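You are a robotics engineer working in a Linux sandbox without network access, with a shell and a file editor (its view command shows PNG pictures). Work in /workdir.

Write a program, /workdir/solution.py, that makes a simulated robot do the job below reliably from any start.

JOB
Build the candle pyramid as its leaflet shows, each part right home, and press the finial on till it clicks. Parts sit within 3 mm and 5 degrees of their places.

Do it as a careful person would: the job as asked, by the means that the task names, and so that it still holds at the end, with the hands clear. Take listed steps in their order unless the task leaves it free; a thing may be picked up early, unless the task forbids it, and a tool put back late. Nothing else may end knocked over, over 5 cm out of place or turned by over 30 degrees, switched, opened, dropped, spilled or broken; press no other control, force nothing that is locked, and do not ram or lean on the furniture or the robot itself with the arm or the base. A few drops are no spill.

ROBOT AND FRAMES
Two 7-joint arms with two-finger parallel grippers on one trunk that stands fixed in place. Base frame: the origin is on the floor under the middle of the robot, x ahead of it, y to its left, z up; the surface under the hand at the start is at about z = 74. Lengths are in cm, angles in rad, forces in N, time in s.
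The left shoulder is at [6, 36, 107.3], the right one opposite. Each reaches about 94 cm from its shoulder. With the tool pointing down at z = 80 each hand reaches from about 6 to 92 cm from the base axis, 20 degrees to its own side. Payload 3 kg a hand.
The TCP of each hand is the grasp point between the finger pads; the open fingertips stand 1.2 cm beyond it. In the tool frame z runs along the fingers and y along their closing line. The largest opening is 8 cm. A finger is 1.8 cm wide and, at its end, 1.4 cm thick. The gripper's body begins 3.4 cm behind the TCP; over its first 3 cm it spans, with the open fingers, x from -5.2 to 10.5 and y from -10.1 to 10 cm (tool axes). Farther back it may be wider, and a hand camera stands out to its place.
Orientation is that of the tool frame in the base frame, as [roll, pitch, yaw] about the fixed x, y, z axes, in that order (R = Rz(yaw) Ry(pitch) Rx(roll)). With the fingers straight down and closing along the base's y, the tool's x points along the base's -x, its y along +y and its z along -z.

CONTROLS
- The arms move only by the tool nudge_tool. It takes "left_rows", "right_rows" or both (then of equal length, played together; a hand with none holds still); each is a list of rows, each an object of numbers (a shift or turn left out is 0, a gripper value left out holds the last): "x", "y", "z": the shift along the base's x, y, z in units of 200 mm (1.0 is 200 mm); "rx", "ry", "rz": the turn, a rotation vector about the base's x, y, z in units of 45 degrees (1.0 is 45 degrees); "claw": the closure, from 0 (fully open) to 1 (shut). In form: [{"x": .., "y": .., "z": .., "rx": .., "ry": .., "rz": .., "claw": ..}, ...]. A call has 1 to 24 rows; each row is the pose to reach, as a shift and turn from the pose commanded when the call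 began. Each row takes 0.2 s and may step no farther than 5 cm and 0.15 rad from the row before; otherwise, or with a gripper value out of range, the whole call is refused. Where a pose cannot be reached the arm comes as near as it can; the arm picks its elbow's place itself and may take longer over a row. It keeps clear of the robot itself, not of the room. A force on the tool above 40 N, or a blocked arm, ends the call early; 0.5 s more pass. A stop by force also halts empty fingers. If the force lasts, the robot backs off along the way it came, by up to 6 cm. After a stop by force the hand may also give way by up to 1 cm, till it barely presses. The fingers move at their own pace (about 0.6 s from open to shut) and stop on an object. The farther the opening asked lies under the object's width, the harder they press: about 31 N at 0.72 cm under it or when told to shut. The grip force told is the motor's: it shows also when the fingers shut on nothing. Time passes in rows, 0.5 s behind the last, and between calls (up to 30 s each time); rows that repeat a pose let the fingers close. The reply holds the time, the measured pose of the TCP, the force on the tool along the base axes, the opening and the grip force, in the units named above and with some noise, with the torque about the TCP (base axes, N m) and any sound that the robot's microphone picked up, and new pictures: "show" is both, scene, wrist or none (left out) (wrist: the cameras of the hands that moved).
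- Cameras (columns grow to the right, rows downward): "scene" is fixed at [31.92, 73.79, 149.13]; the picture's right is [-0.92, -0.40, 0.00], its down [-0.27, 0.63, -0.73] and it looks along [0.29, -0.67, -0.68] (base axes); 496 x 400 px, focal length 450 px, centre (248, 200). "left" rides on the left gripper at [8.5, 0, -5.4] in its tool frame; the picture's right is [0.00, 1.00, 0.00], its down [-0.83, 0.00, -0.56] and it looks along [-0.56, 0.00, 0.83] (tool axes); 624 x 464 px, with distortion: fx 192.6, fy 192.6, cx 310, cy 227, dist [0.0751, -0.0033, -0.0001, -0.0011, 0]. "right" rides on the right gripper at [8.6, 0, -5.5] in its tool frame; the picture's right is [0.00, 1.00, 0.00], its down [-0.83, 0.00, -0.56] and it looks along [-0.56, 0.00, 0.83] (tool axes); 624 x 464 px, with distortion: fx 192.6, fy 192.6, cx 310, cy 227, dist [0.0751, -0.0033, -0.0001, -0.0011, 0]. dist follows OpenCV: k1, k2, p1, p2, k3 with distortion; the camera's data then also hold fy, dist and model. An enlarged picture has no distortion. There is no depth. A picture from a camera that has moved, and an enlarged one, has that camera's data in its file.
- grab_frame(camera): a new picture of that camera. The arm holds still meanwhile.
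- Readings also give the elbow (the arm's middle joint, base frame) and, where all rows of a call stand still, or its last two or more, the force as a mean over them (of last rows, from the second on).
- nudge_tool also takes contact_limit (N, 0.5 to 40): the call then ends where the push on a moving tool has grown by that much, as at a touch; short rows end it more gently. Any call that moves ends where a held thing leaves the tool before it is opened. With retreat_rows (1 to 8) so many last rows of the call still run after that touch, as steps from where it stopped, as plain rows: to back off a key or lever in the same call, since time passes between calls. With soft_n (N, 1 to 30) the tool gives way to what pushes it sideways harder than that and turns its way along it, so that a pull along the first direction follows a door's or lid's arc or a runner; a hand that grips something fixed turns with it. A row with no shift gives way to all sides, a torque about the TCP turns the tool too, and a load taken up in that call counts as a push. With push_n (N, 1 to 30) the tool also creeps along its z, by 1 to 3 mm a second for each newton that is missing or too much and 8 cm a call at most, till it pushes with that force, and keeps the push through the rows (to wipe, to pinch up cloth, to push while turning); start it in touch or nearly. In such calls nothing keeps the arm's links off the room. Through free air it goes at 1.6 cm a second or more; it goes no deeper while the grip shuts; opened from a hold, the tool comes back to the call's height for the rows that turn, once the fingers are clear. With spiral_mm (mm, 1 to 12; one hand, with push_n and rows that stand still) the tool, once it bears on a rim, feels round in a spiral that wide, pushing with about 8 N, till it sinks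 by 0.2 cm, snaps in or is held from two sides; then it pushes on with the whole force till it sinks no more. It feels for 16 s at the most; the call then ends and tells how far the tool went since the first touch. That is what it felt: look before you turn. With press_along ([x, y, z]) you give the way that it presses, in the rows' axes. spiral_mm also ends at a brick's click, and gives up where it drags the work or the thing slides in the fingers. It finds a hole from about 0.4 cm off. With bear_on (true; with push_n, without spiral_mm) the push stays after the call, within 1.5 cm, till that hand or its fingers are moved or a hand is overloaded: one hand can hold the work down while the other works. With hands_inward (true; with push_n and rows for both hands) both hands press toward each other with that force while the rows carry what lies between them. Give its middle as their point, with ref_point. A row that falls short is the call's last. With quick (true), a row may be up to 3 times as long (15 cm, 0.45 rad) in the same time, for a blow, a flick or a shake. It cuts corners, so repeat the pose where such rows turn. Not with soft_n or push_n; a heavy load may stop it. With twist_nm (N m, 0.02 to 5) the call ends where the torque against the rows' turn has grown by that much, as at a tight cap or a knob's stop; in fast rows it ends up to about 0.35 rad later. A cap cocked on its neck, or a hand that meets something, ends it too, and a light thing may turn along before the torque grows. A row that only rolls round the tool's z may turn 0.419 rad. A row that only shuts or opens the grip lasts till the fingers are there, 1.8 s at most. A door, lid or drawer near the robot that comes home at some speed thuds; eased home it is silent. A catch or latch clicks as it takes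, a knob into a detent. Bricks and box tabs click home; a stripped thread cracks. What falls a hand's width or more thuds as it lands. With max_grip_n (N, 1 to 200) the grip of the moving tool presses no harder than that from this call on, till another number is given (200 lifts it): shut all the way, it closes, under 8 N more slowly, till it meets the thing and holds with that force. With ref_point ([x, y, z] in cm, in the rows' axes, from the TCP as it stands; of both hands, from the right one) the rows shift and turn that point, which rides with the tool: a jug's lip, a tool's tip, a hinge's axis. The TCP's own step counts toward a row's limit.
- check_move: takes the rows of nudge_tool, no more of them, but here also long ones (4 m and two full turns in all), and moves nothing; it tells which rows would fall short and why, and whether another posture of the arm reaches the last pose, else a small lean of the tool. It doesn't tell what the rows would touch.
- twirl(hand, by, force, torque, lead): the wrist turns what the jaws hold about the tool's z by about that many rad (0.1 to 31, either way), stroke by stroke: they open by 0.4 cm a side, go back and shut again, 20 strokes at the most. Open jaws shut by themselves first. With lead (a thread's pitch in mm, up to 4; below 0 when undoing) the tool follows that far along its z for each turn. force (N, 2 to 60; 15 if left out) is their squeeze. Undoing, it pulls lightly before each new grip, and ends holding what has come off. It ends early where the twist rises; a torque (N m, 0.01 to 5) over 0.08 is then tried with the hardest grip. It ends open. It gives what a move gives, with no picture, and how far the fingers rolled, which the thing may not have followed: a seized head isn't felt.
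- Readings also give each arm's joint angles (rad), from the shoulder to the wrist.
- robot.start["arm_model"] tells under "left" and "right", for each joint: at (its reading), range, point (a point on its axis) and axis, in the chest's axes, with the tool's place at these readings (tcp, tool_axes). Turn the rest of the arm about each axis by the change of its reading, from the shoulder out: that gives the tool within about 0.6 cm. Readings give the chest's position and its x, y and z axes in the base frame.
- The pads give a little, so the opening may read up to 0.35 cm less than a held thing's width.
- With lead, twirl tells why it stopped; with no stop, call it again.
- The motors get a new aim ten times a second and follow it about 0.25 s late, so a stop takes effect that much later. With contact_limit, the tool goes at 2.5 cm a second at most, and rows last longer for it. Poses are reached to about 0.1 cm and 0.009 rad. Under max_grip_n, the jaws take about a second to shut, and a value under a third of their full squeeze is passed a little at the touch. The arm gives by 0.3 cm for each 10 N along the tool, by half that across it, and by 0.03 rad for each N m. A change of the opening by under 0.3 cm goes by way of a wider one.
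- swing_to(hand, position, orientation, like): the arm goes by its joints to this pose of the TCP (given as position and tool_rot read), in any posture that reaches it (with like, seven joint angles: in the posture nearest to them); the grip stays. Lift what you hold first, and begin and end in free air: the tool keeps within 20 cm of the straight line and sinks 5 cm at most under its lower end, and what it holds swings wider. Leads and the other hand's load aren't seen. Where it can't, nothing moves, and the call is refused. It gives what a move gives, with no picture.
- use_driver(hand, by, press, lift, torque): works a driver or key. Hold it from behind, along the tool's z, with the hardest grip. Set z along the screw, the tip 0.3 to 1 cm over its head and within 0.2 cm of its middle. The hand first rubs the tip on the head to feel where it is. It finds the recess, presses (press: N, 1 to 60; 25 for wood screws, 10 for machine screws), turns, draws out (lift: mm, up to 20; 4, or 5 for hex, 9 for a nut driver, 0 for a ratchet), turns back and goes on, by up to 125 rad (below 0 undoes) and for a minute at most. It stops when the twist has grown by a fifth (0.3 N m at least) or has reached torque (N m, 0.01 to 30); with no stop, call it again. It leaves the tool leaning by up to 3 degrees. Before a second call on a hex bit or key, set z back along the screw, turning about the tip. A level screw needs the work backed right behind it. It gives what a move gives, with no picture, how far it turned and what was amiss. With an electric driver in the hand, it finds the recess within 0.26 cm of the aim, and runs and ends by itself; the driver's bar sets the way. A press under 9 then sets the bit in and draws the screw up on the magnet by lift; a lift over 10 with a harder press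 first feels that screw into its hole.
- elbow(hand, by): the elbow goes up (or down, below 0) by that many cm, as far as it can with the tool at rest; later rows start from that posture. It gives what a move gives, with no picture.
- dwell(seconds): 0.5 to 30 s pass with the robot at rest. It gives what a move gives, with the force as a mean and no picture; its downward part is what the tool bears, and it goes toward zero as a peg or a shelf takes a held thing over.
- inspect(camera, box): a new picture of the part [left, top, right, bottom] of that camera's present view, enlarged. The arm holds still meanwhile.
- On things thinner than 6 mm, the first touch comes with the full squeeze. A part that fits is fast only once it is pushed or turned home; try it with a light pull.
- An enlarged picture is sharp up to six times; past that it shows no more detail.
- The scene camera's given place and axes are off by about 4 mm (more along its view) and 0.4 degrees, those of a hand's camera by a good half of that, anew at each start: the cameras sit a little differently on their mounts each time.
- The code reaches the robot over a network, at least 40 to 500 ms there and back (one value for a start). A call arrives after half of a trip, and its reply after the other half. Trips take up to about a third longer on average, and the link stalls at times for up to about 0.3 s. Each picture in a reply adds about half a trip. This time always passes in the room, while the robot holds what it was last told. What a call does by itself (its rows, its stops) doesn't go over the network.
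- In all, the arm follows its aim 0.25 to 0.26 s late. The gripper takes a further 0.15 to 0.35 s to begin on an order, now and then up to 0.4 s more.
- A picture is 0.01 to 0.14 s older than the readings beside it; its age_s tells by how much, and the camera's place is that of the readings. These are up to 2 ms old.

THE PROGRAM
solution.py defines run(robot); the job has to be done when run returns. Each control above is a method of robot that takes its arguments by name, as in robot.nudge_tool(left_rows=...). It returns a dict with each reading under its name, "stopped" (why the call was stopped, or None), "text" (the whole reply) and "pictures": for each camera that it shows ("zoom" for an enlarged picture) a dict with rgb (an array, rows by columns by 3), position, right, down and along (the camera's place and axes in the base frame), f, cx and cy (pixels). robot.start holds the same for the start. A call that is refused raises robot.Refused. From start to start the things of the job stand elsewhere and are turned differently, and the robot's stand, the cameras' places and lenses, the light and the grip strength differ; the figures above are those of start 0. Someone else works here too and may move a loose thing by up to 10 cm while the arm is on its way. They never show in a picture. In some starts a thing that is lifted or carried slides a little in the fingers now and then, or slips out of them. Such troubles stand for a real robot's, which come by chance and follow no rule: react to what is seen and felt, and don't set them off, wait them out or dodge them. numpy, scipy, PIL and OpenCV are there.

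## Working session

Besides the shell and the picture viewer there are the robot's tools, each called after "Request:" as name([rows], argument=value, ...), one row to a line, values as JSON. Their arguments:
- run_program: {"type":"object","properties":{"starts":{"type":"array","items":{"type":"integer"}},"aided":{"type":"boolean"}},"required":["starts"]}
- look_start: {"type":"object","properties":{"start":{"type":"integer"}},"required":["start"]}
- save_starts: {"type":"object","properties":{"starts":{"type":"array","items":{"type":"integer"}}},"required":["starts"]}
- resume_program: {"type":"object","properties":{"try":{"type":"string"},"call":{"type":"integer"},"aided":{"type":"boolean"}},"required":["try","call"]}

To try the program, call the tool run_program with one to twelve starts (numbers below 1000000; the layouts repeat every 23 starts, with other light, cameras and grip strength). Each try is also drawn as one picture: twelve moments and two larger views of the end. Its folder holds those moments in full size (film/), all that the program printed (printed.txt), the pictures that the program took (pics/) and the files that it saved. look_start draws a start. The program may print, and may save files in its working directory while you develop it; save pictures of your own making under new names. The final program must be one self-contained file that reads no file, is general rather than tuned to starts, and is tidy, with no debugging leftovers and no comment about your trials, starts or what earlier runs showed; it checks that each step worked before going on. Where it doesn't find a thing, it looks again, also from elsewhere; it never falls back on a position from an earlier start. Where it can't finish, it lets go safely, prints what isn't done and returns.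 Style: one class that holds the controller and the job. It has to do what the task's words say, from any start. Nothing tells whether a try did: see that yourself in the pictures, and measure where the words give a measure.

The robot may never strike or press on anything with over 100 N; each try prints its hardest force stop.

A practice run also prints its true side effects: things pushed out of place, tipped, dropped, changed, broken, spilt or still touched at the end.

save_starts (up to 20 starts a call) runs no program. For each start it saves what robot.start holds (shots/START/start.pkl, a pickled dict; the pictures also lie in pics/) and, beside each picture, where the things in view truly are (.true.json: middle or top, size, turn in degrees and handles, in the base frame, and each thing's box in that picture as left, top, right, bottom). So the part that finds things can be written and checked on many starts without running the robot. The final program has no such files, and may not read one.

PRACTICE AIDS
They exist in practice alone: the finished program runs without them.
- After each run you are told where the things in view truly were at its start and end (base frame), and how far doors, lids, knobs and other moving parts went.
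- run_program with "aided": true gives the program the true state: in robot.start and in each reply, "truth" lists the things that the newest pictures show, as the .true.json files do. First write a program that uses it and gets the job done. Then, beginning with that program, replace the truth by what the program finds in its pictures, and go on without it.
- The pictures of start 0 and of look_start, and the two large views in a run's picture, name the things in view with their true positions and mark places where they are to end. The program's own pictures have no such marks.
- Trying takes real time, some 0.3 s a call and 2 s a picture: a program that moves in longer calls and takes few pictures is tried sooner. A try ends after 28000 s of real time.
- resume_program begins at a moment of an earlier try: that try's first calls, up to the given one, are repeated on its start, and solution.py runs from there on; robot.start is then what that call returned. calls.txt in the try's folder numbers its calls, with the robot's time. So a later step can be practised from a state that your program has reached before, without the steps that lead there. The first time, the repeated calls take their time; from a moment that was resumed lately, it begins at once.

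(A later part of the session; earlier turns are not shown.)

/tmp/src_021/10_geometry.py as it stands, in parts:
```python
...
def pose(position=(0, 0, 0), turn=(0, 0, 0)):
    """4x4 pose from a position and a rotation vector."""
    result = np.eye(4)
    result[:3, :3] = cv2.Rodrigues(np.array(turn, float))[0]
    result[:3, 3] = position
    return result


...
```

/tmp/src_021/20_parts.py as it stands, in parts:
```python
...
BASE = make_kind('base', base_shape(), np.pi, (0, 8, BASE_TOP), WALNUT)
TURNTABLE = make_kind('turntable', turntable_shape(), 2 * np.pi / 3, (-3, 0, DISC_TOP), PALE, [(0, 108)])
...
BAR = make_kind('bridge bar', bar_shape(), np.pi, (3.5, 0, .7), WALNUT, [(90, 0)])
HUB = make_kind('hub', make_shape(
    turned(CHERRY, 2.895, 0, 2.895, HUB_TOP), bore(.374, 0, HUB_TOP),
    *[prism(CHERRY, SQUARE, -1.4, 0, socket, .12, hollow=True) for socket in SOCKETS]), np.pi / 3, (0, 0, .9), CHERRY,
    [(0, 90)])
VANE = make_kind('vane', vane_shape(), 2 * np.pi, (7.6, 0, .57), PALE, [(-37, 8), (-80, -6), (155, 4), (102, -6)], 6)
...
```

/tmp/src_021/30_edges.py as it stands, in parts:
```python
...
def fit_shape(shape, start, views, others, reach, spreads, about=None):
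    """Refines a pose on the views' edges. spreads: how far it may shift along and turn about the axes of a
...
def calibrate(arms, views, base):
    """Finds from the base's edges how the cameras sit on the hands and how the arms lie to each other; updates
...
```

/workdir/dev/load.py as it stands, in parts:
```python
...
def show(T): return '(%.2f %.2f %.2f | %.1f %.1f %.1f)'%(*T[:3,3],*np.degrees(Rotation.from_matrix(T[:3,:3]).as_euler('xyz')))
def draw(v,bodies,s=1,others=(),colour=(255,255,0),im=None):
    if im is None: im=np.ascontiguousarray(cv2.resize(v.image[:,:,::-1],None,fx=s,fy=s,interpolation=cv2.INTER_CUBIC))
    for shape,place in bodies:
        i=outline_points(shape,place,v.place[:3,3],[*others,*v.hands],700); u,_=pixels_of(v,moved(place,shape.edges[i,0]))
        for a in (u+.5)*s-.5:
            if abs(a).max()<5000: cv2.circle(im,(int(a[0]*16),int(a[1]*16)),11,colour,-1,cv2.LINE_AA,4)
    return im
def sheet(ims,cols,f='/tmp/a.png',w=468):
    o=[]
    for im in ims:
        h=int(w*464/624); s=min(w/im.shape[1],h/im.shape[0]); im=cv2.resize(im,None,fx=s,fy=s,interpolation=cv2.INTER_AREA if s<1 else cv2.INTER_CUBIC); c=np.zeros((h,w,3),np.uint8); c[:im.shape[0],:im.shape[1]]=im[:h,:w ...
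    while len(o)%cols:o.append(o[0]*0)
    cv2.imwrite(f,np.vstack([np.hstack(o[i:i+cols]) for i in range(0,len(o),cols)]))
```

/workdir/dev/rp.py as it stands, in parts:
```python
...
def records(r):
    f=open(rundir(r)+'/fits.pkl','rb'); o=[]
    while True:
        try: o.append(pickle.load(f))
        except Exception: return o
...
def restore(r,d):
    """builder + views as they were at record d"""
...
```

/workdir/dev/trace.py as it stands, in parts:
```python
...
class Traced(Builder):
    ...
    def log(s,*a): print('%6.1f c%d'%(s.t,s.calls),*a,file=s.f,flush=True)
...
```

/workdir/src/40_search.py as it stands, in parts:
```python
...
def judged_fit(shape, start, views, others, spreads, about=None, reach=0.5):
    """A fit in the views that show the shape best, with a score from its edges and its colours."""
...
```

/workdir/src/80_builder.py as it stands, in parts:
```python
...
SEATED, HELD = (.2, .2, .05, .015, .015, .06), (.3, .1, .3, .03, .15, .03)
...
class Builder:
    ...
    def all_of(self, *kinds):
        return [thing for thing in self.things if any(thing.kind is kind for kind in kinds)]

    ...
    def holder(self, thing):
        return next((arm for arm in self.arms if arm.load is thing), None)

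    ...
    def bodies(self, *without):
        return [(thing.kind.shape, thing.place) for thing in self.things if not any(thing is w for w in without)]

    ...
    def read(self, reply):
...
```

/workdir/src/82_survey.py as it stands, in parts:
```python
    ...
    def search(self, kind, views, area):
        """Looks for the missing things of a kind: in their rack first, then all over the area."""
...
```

View /tmp/a.png

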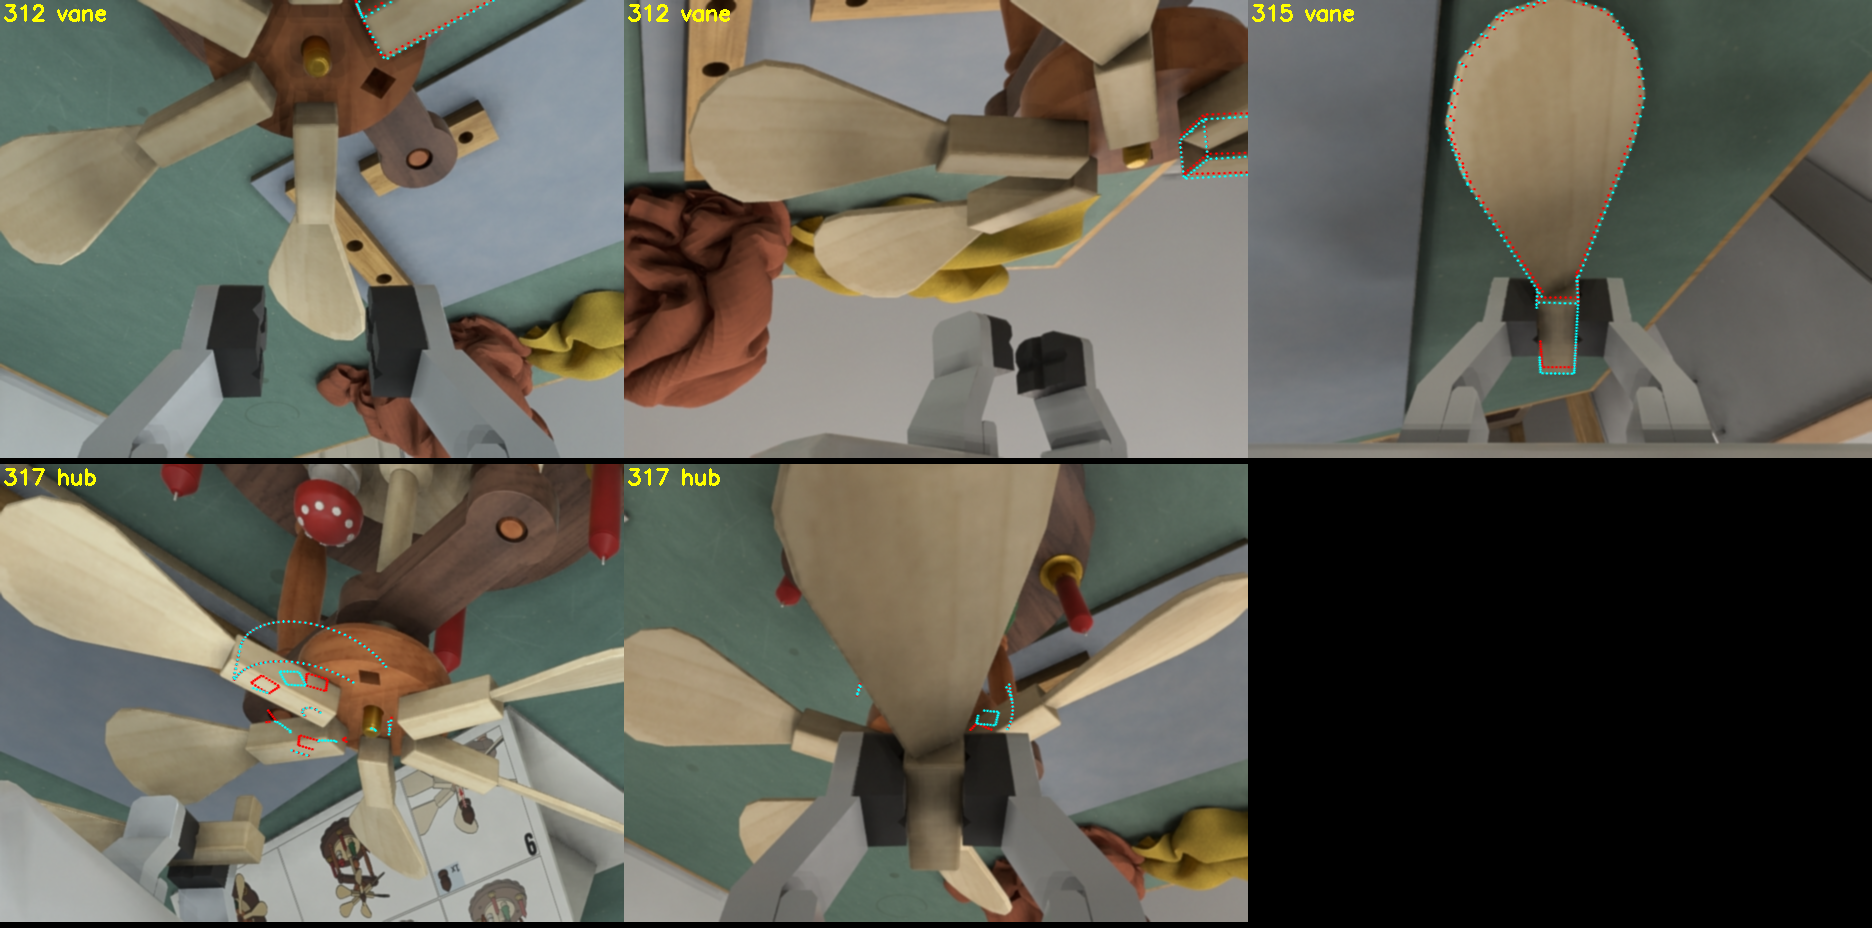

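```bash
cd /workdir; export OMP_NUM_THREADS=1; cat dev/load.py | head -40; cat > /tmp/t.py <<'E'
exec(open('/workdir/dev/rp.py').read().split("if __name__")[0])
r='025_103'; R=records(r); ims=[]
for n in 222,223:
    d=R[n]; b,vs=restore(r,d); t=b.things[d['thing']]; print(show(t.place), show(b.all_of(BASE)[0].place), show(b.all_of(TURNTABLE)[0].place), show(b.all_of(BAR)[0].place))
    start=pose((65.66,-3.42,90.47),(0,0,np.radians(120.5)))
    for sub in [vs[0]],[vs[1]],vs:
        f=judged_fit(HUB.shape,start,sub,b.bodies(t),SEATED,start); print(n,show(f.place),np.round(f.qualities,2))
    for v in vs:
        im=draw(v,[(HUB.shape,start),(BAR.shape,b.all_of(BAR)[0].place),(TURNTABLE.shape,b.all_of(TURNTABLE)[0].place)]+[(VANE.shape,x.place) for x in b.all_of(VANE) if x.seat is not None or b.holder(x)],1,b.bodies(t),(255,255,0)); ims.append(im)
sheet(ims,2,w=936)
E
python /tmp/t.py
```

```text
import glob,pickle,time,sys,os
_src=''.join(open(_f).read() for _f in sorted(glob.glob('/workdir/src/*.py'))); _f='/tmp/all_%d.py'%(hash(_src)%1); open(_f,'w').write(_src); exec(compile(_src,_f,'exec'))
np.set_printoptions(suppress=True,precision=2,linewidth=170)
def P(x,y,z,yaw=0,roll=0,pitch=0):
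    T=np.eye(4);T[:3,3]=x,y,z;T[:3,:3]=Rotation.from_euler('xyz',np.radians([roll,pitch,yaw])).as_matrix();return T
def show(T): return '(%.2f %.2f %.2f | %.1f %.1f %.1f)'%(*T[:3,3],*np.degrees(Rotation.from_matrix(T[:3,:3]).as_euler('xyz')))
def draw(v,bodies,s=1,others=(),colour=(255,255,0),im=None):
    if im is None: im=np.ascontiguousarray(cv2.resize(v.image[:,:,::-1],None,fx=s,fy=s,interpolation=cv2.INTER_CUBIC))
    for shape,place in bodies:
        i=outline_points(shape,place,v.place[:3,3],[*others,*v.hands],700); u,_=pixels_of(v,moved(place,shape.edges[i,0]))
        for a in (u+.5)*s-.5:
            if abs(a).max()<5000: cv2.circle(im,(int(a[0]*16),int(a[1]*16)),11,colour,-1,cv2.LINE_AA,4)
    return im
def sheet(ims,cols,f='/tmp/a.png',w=468):
    o=[]
    for im in ims:
        h=int(w*464/624); s=min(w/im.shape[1],h/im.shape[0]); im=cv2.resize(im,None,fx=s,fy=s,interpolation=cv2.INTER_AREA if s<1 else cv2.INTER_CUBIC); c=np.zeros((h,w,3),np.uint8); c[:im.shape[0],:im.shape[1]]=im[:h,:w]; o.append(c)
    while len(o)%cols:o.append(o[0]*0)
    cv2.imwrite(f,np.vstack([np.hstack(o[i:i+cols]) for i in range(0,len(o),cols)]))
(65.64 -3.42 90.47 | -0.2 -1.2 121.0) (65.67 -3.44 73.85 | 0.0 -0.0 91.0) (65.68 -3.44 76.23 | 0.0 -0.0 135.9) (65.69 -3.45 87.05 | 0.0 -0.0 91.0)
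222 (65.62 -3.64 90.50 | -1.2 -1.0 119.1) [0.5]
222 (65.74 -3.55 90.46 | -0.5 -0.6 119.7) [0.74]
222 (65.74 -3.56 90.48 | -0.4 -0.5 119.6) [0.2  0.72]
(65.71 -3.54 90.49 | -0.1 -1.6 119.7) (65.67 -3.44 73.85 | 0.0 -0.0 91.0) (65.68 -3.44 76.23 | 0.0 -0.0 135.9) (65.69 -3.45 87.05 | 0.0 -0.0 91.0)
223 (65.61 -3.61 90.50 | -1.5 -1.1 119.3) [0.54]
223 (65.76 -3.53 90.45 | -1.0 -0.8 119.6) [0.78]
223 (65.75 -3.55 90.47 | -0.6 -0.6 119.8) [0.23 0.74]
```

View /tmp/a.png

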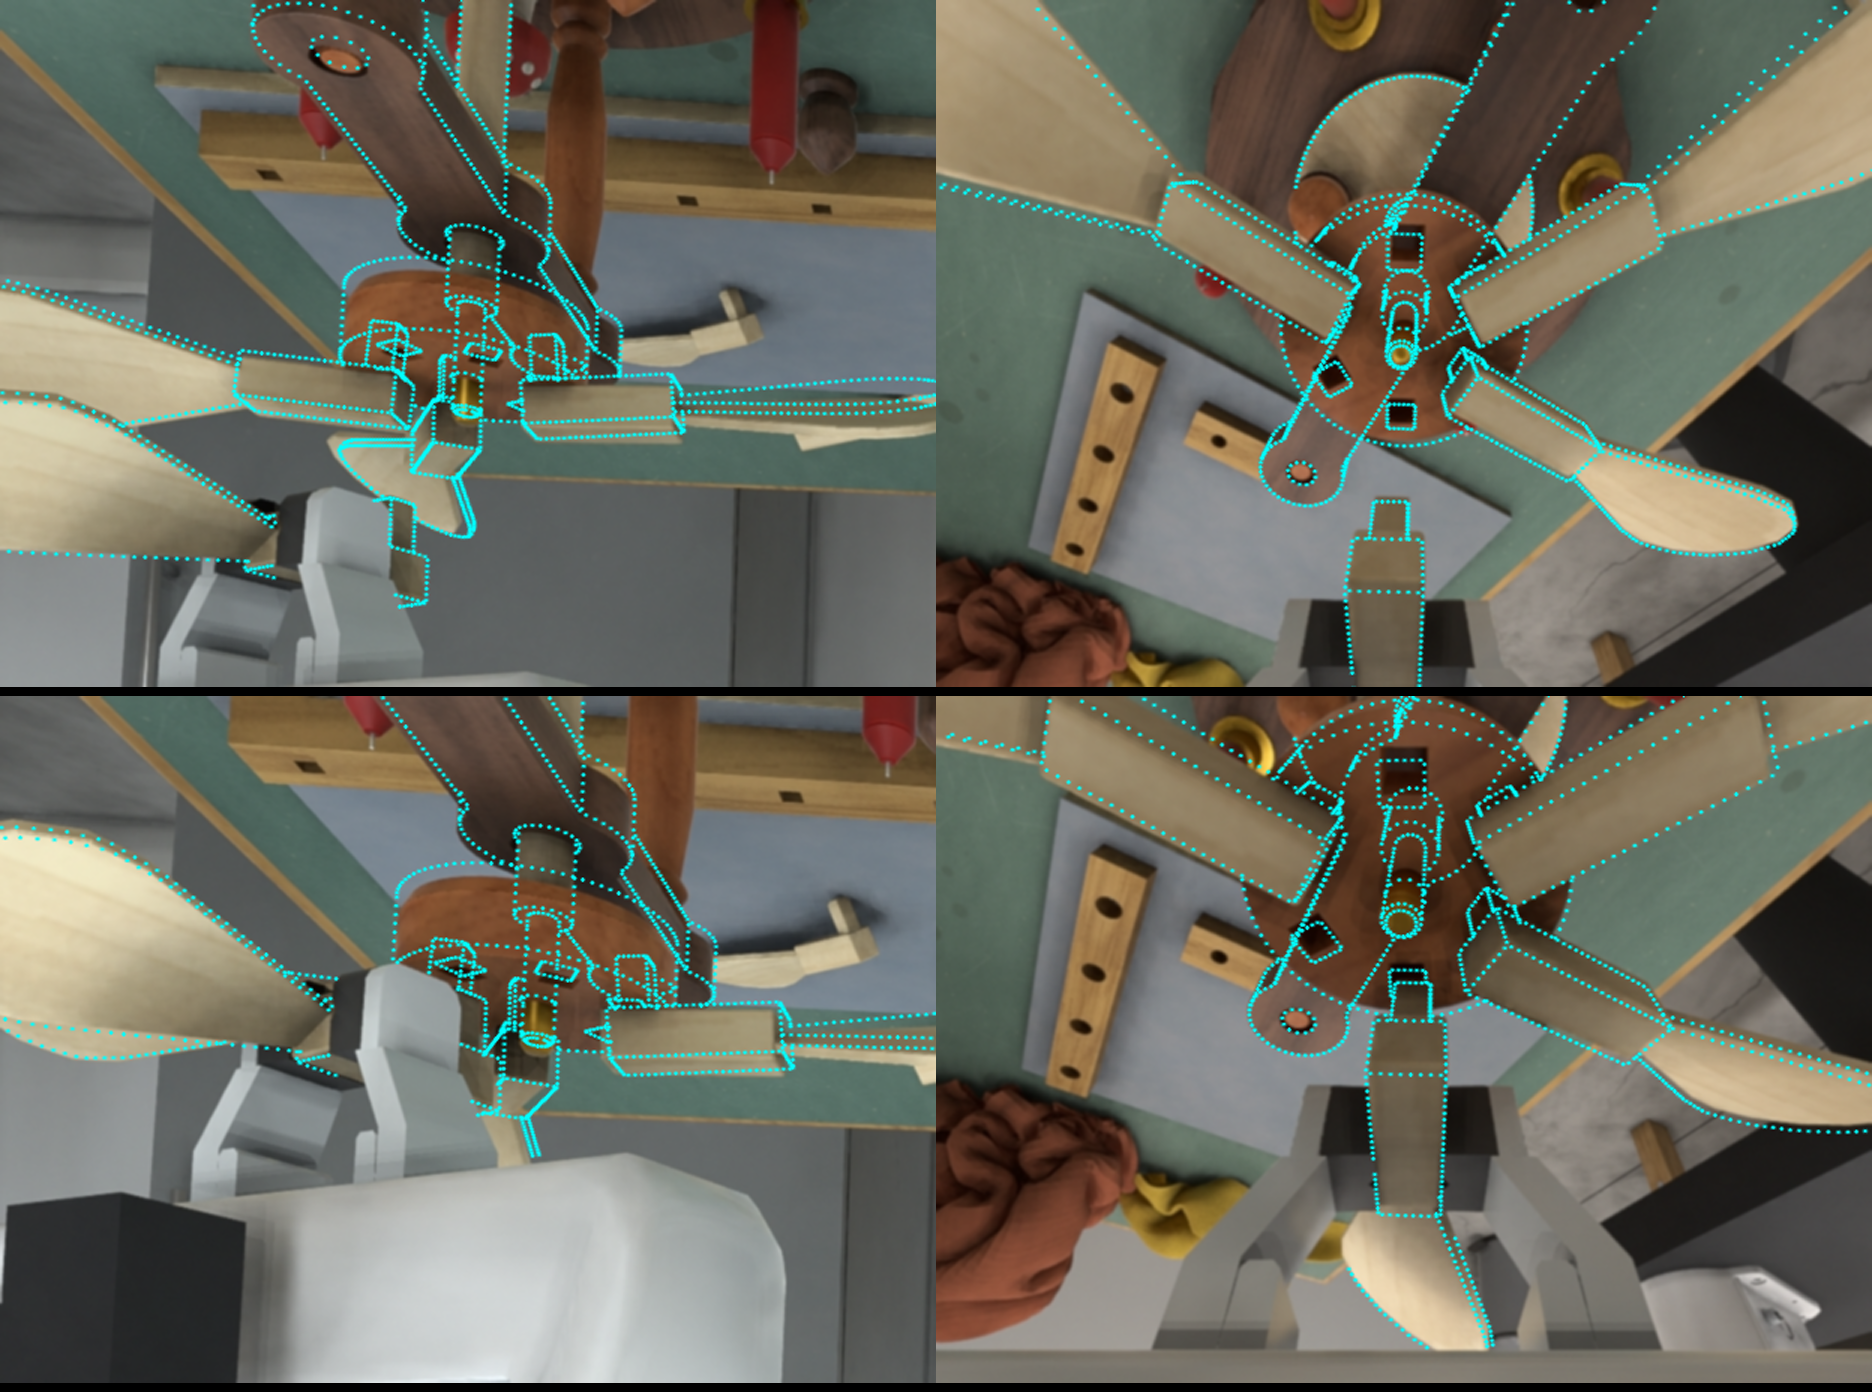

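```bash
cd /workdir; export OMP_NUM_THREADS=1; cat > /tmp/t.py <<'E'
exec(open('/workdir/dev/rp.py').read().split("if __name__")[0])
for run in sorted(glob.glob('runs/02[345]_start*')):
    try: R=records('/workdir/'+run); d=[x for x in R if x['what']=='stock'][1]
    except Exception as e: continue
    base=d['things'][0][1]; A=d['arms']
    print(run[5:],'%.2f'%base[2,3],'bias',A[0]['bias'],A[1]['bias']+A[1]['shift'],'z-74-b %.2f %.2f'%(base[2,3]-74-A[0]['bias'][2],base[2,3]-74-A[1]['bias'][2]-A[1]['shift'][2]),'corr z %.2f %.2f'%(A[0]['correction'][2,3],A[1]['correction'][2,3]))
E
python /tmp/t.py; ls runs/025_start103; ls runs/025_start103/pics | head
```

```text
024_start69 74.09 bias [ 0.1  -0.    0.08] [ 0.05 -0.02  0.07] z-74-b 0.01 0.02 corr z -0.62 -0.44
024_start71 74.18 bias [-0.   -0.03  0.12] [ 0.   -0.04  0.1 ] z-74-b 0.06 0.08 corr z -0.23 0.03
024_start72 73.95 bias [-0.09  0.03  0.07] [-0.09 -0.03 -0.07] z-74-b -0.12 0.02 corr z -0.18 0.19
024_start73 74.06 bias [ 0.02 -0.05 -0.05] [ 0.03 -0.02 -0.08] z-74-b 0.11 0.14 corr z -0.31 0.35
024_start74 74.00 bias [-0.13 -0.16 -0.15] [-0.03 -0.08  0.01] z-74-b 0.15 -0.01 corr z 0.00 0.20
024_start76 73.97 bias [-0.01  0.11  0.08] [ 0.07 -0.04  0.14] z-74-b -0.11 -0.17 corr z -0.11 0.05
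024_start80 73.95 bias [ 0.01 -0.07  0.06] [-0.05 -0.05 -0.22] z-74-b -0.11 0.18 corr z -0.12 -0.21
024_start81 74.02 bias [ 0.05  0.03 -0.03] [ 0.04  0.05 -0.03] z-74-b 0.06 0.05 corr z 0.34 -0.06
024_start86 73.97 bias [-0.07  0.01 -0.08] [-0.04  0.02  0.06] z-74-b 0.05 -0.09 corr z 0.53 -0.17
024_start89 73.99 bias [-0.08  0.08  0.03] [-0.06  0.01  0.08] z-74-b -0.04 -0.10 corr z 0.28 0.29
025_start102 74.00 bias [-0.07  0.05 -0.02] [-0.05  0.05 -0.01] z-74-b 0.02 0.01 corr z -0.14 0.19
025_start103 73.90 bias [0.18 0.13 0.17] [ 0.12 -0.06  0.03] z-74-b -0.27 -0.13 corr z -0.19 -0.03
025_start104 73.98 bias [-0.05 -0.1  -0.04] [ 0.01 -0.09  0.05] z-74-b 0.02 -0.07 corr z -0.58 -0.22
025_start110 74.00 bias [0.13 0.05 0.09] [ 0.12 -0.02  0.07] z-74-b -0.09 -0.07 corr z -0.12 -0.08
025_start112 74.02 bias [0.04 0.16 0.09] [ 0.03  0.09 -0.04] z-74-b -0.06 0.06 corr z -0.12 -0.14
025_start113 73.99 bias [-0.04 -0.01 -0.17] [ 0.    0.02 -0.06] z-74-b 0.16 0.05 corr z 0.30 -0.14
025_start114 74.01 bias [ 0.02 -0.1   0.1 ] [ 0.02 -0.09  0.06] z-74-b -0.09 -0.06 corr z 0.00 0.40
025_start94 73.99 bias [-0.06 -0.02  0.02] [-0.03 -0.05  0.03] z-74-b -0.03 -0.04 corr z 0.71 0.13
025_start98 74.10 bias [-0.06 -0.04  0.05] [-0.02 -0.02  0.09] z-74-b 0.05 0.01 corr z 0.32 -0.04
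025_start99 74.02 bias [ 0.08 -0.03  0.04] [ 0.14 -0.07  0.03] z-74-b -0.02 -0.01 corr z -0.24 -0.44
calls.txt
film
film.png
fits.pkl
lay1.pkl
lay2.pkl
lay3.pkl
lay4.pkl
lay5.pkl
lay6.pkl
log.txt
pics
printed.txt
solution.py
000_left.json
000_left.png
000_right.json
000_right.png
000_scene.json
000_scene.png
002_zoom.json
002_zoom.png
004_zoom.json
004_zoom.png
```

```bash
cd /workdir; export OMP_NUM_THREADS=1; cat > /tmp/t.py <<'E'
exec(open('/workdir/dev/rp.py').read().split("if __name__")[0])
r=sys.argv[1]; R=records(r); S=[i for i,x in enumerate(R) if x['what']=='stock']; print(S)
b,vs=restore(r,R[S[1]]); base=b.things[0].place; print(len(vs),show(base)); ims=[]
for v in vs[:12]:
    f=fit_shape(BASE.shape,base,[v],b.bodies(b.things[0]),.2,(1e-4,)*6); print(v.arm.name,np.round(v.place[:3,3]-base[:3,3]),'%.2f'%f.quality)
    ims.append(draw(v,[(BASE.shape,base)],1,b.bodies(b.things[0])))
for k in range(3):
    base=calibrate(b.arms,vs[:12],base); print(show(base),[show(a.correction) for a in b.arms],b.arms[1].shift)
sheet(ims[8:],2,w=900)
E
python /tmp/t.py 025_103
```

```text
[0, 24, 208, 264, 343, 389, 419]
12 (65.68 -3.42 73.90 | 0.2 -0.1 91.1)
left [-20.  19.  39.] 0.69
left [ 6. 17. 38.] 0.71
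left [ 4. 45. 39.] 0.00
left [-20.  49.  39.] 0.00
right [-20. -13.  39.] 0.68
right [  6. -11.  39.] 0.65
right [  4. -39.  38.] 0.00
right [-20. -42.  39.] 0.57
left [15. 15. 17.] 0.69
right [  0. -24.  12.] 0.65
left [-17.  17.  12.] 0.66
right [ 15. -15.  17.] 0.70
(65.68 -3.42 73.91 | 0.2 -0.1 91.1) ['(-0.10 -0.09 -0.19 | -0.1 0.1 -0.2)', '(0.07 0.07 -0.03 | -0.0 0.1 -0.0)'] [ 0.12 -0.05  0.04]
(65.68 -3.42 73.91 | 0.2 -0.1 91.1) ['(-0.10 -0.09 -0.19 | -0.1 0.1 -0.2)', '(0.07 0.07 -0.03 | -0.0 0.1 -0.0)'] [ 0.12 -0.05  0.04]
(65.68 -3.42 73.91 | 0.2 -0.1 91.1) ['(-0.10 -0.09 -0.19 | -0.1 0.1 -0.2)', '(0.07 0.07 -0.03 | -0.0 0.1 -0.0)'] [ 0.12 -0.05  0.04]
```

View /tmp/a.png

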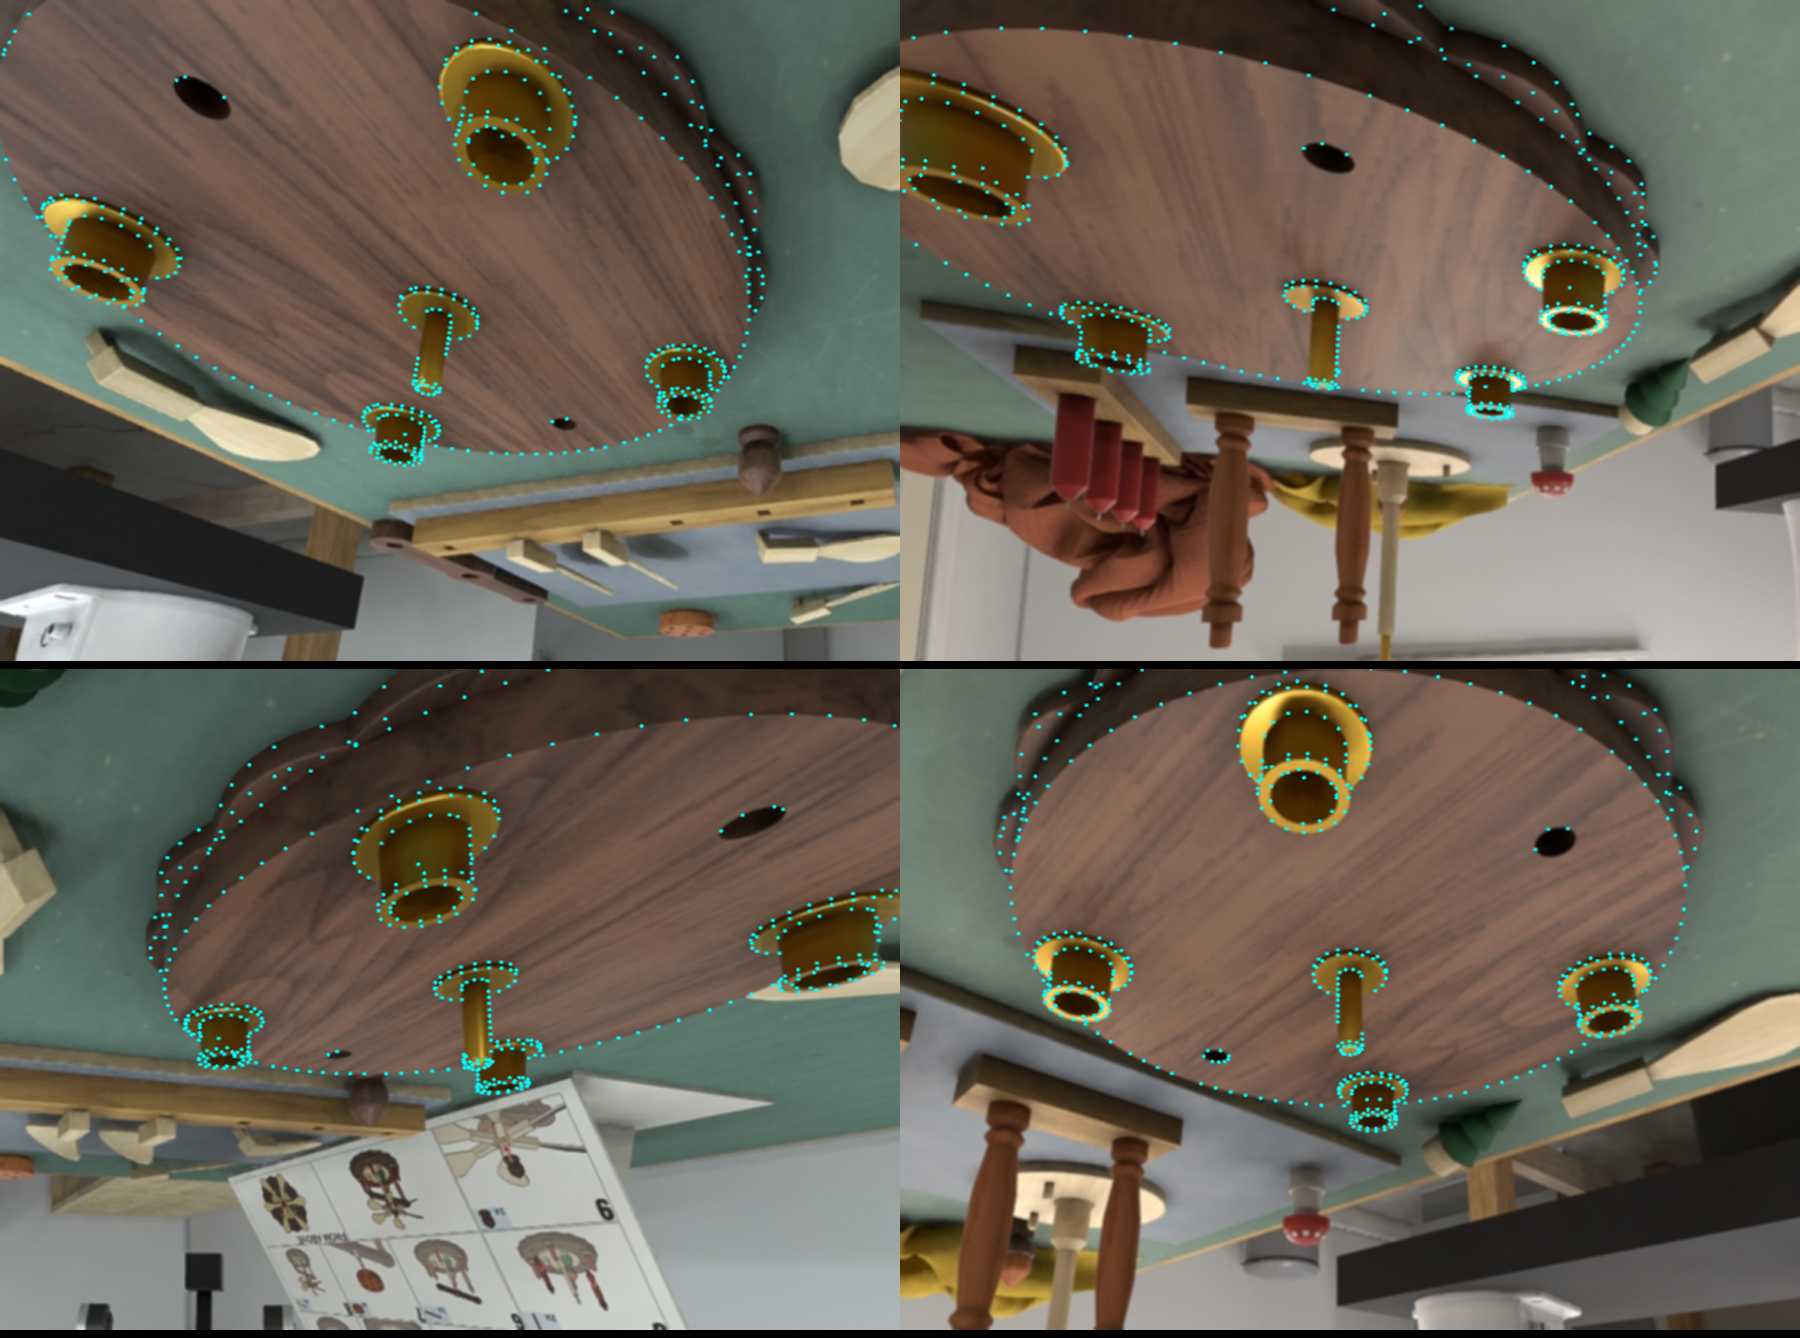

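```bash
cd /workdir; cat > /tmp/t.py <<'E'
import glob,re,collections
rows=[]
for run in sorted(glob.glob('runs/02[2345]_start*')):
    L=open(run+'/log.txt').read().split('\n')
    for i,l in enumerate(L):
        m=re.search(r'FETCH vane (\w+) .*grip \((\S+) (\S+) (\S+) \| (\S+) (\S+) (\S+)\) skew (\S+) asp \| (\S+)',l)
        if not m: continue
        w=None; fit=None; out='?'
        for k in L[i+1:i+40]:
            if re.search('FETCH|SEAT|LAY_DOWN|TROUBLE|TURN',k): out=k.split()[2]; break
            x=re.search(r'vane loose OK.*\((\S+) (\S+) (\S+) \| (\S+) (\S+) (\S+)\)',k)
            if x: fit=x.groups()
            x=re.search(r'cmd . 2 \{\} .* F (\[.*\]) w (\S+) (\S+)',k)
            if x and w is None: w=x.groups()
        if w and fit and abs(float(fit[3]))>10: rows.append((abs(float(m[9])),run[5:],l.split()[0],m[1][0],'g',m[2],m[4],m[5],m[6],m[7],'sk',m[8],'z',fit[2],'roll',fit[3],'w',w[1],w[2],w[0],out))
for r in sorted(rows): print(*r)
E
python /tmp/t.py | cut -c1-150 | sed 's/_start/_/' > /tmp/o.txt; wc -l /tmp/o.txt; awk '{k=$1" "($12!="0.00"?"skew":""); n[k]++; if($18>1.28) w[k]++} END{for(k in n) print k,n[k],w[k]+0}' /tmp/o.txt | sort -n; grep "^21.0" /tmp/o.txt | head -70
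```

```text
0 /tmp/o.txtTraceback (most recent call last):
  File "/tmp/t.py", line 4, in <module>
    L=open(run+'/log.txt').read().split('\n')
      ~~~~^^^^^^^^^^^^^^^^
FileNotFoundError: [Errno 2] No such file or directory: 'runs/022_start65/log.txt'
```

```bash
cd /workdir && wc -l src/*.py && cat dev/build.sh
```

```text
    11 src/00_head.py
   249 src/10_geometry.py
   120 src/20_parts.py
    31 src/25_maps.py
   132 src/30_edges.py
   325 src/40_search.py
   143 src/50_arms.py
   255 src/60_plans.py
   253 src/80_builder.py
   200 src/82_survey.py
   175 src/84_moves.py
   280 src/86_job.py
  2174 total
#!/bin/bash
# build.sh [dev-tail ...] : concatenates src (and dev tails) into solution.py
cd /workdir; cat src/*.py "$@" > solution.py; python -c "import ast;ast.parse(open('solution.py').read())" && wc -l solution.py
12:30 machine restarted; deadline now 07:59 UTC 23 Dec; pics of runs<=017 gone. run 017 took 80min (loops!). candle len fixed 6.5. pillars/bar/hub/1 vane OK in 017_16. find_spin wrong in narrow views
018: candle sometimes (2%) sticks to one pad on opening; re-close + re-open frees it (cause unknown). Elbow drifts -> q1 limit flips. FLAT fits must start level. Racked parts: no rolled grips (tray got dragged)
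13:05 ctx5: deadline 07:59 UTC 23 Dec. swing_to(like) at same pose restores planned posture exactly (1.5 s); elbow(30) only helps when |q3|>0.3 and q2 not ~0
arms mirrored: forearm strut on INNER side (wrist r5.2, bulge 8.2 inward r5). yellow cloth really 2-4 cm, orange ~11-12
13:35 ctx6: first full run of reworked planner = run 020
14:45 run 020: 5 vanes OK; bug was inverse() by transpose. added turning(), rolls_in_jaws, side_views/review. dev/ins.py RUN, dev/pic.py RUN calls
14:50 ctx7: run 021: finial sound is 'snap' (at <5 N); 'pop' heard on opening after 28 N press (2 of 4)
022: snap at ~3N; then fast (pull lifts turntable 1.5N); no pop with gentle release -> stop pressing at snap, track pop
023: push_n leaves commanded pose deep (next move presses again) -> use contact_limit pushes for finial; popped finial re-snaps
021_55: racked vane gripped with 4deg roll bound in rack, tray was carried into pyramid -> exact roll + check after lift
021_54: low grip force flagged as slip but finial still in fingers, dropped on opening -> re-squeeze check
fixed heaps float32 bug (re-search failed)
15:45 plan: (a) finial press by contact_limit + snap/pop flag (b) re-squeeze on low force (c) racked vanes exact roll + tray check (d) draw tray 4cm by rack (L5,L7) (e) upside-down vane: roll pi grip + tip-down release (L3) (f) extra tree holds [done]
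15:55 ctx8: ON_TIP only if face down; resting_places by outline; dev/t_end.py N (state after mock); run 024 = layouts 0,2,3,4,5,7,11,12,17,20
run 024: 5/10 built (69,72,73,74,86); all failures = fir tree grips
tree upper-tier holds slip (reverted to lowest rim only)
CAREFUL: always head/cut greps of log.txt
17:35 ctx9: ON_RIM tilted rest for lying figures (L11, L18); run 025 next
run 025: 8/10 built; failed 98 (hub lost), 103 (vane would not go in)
```

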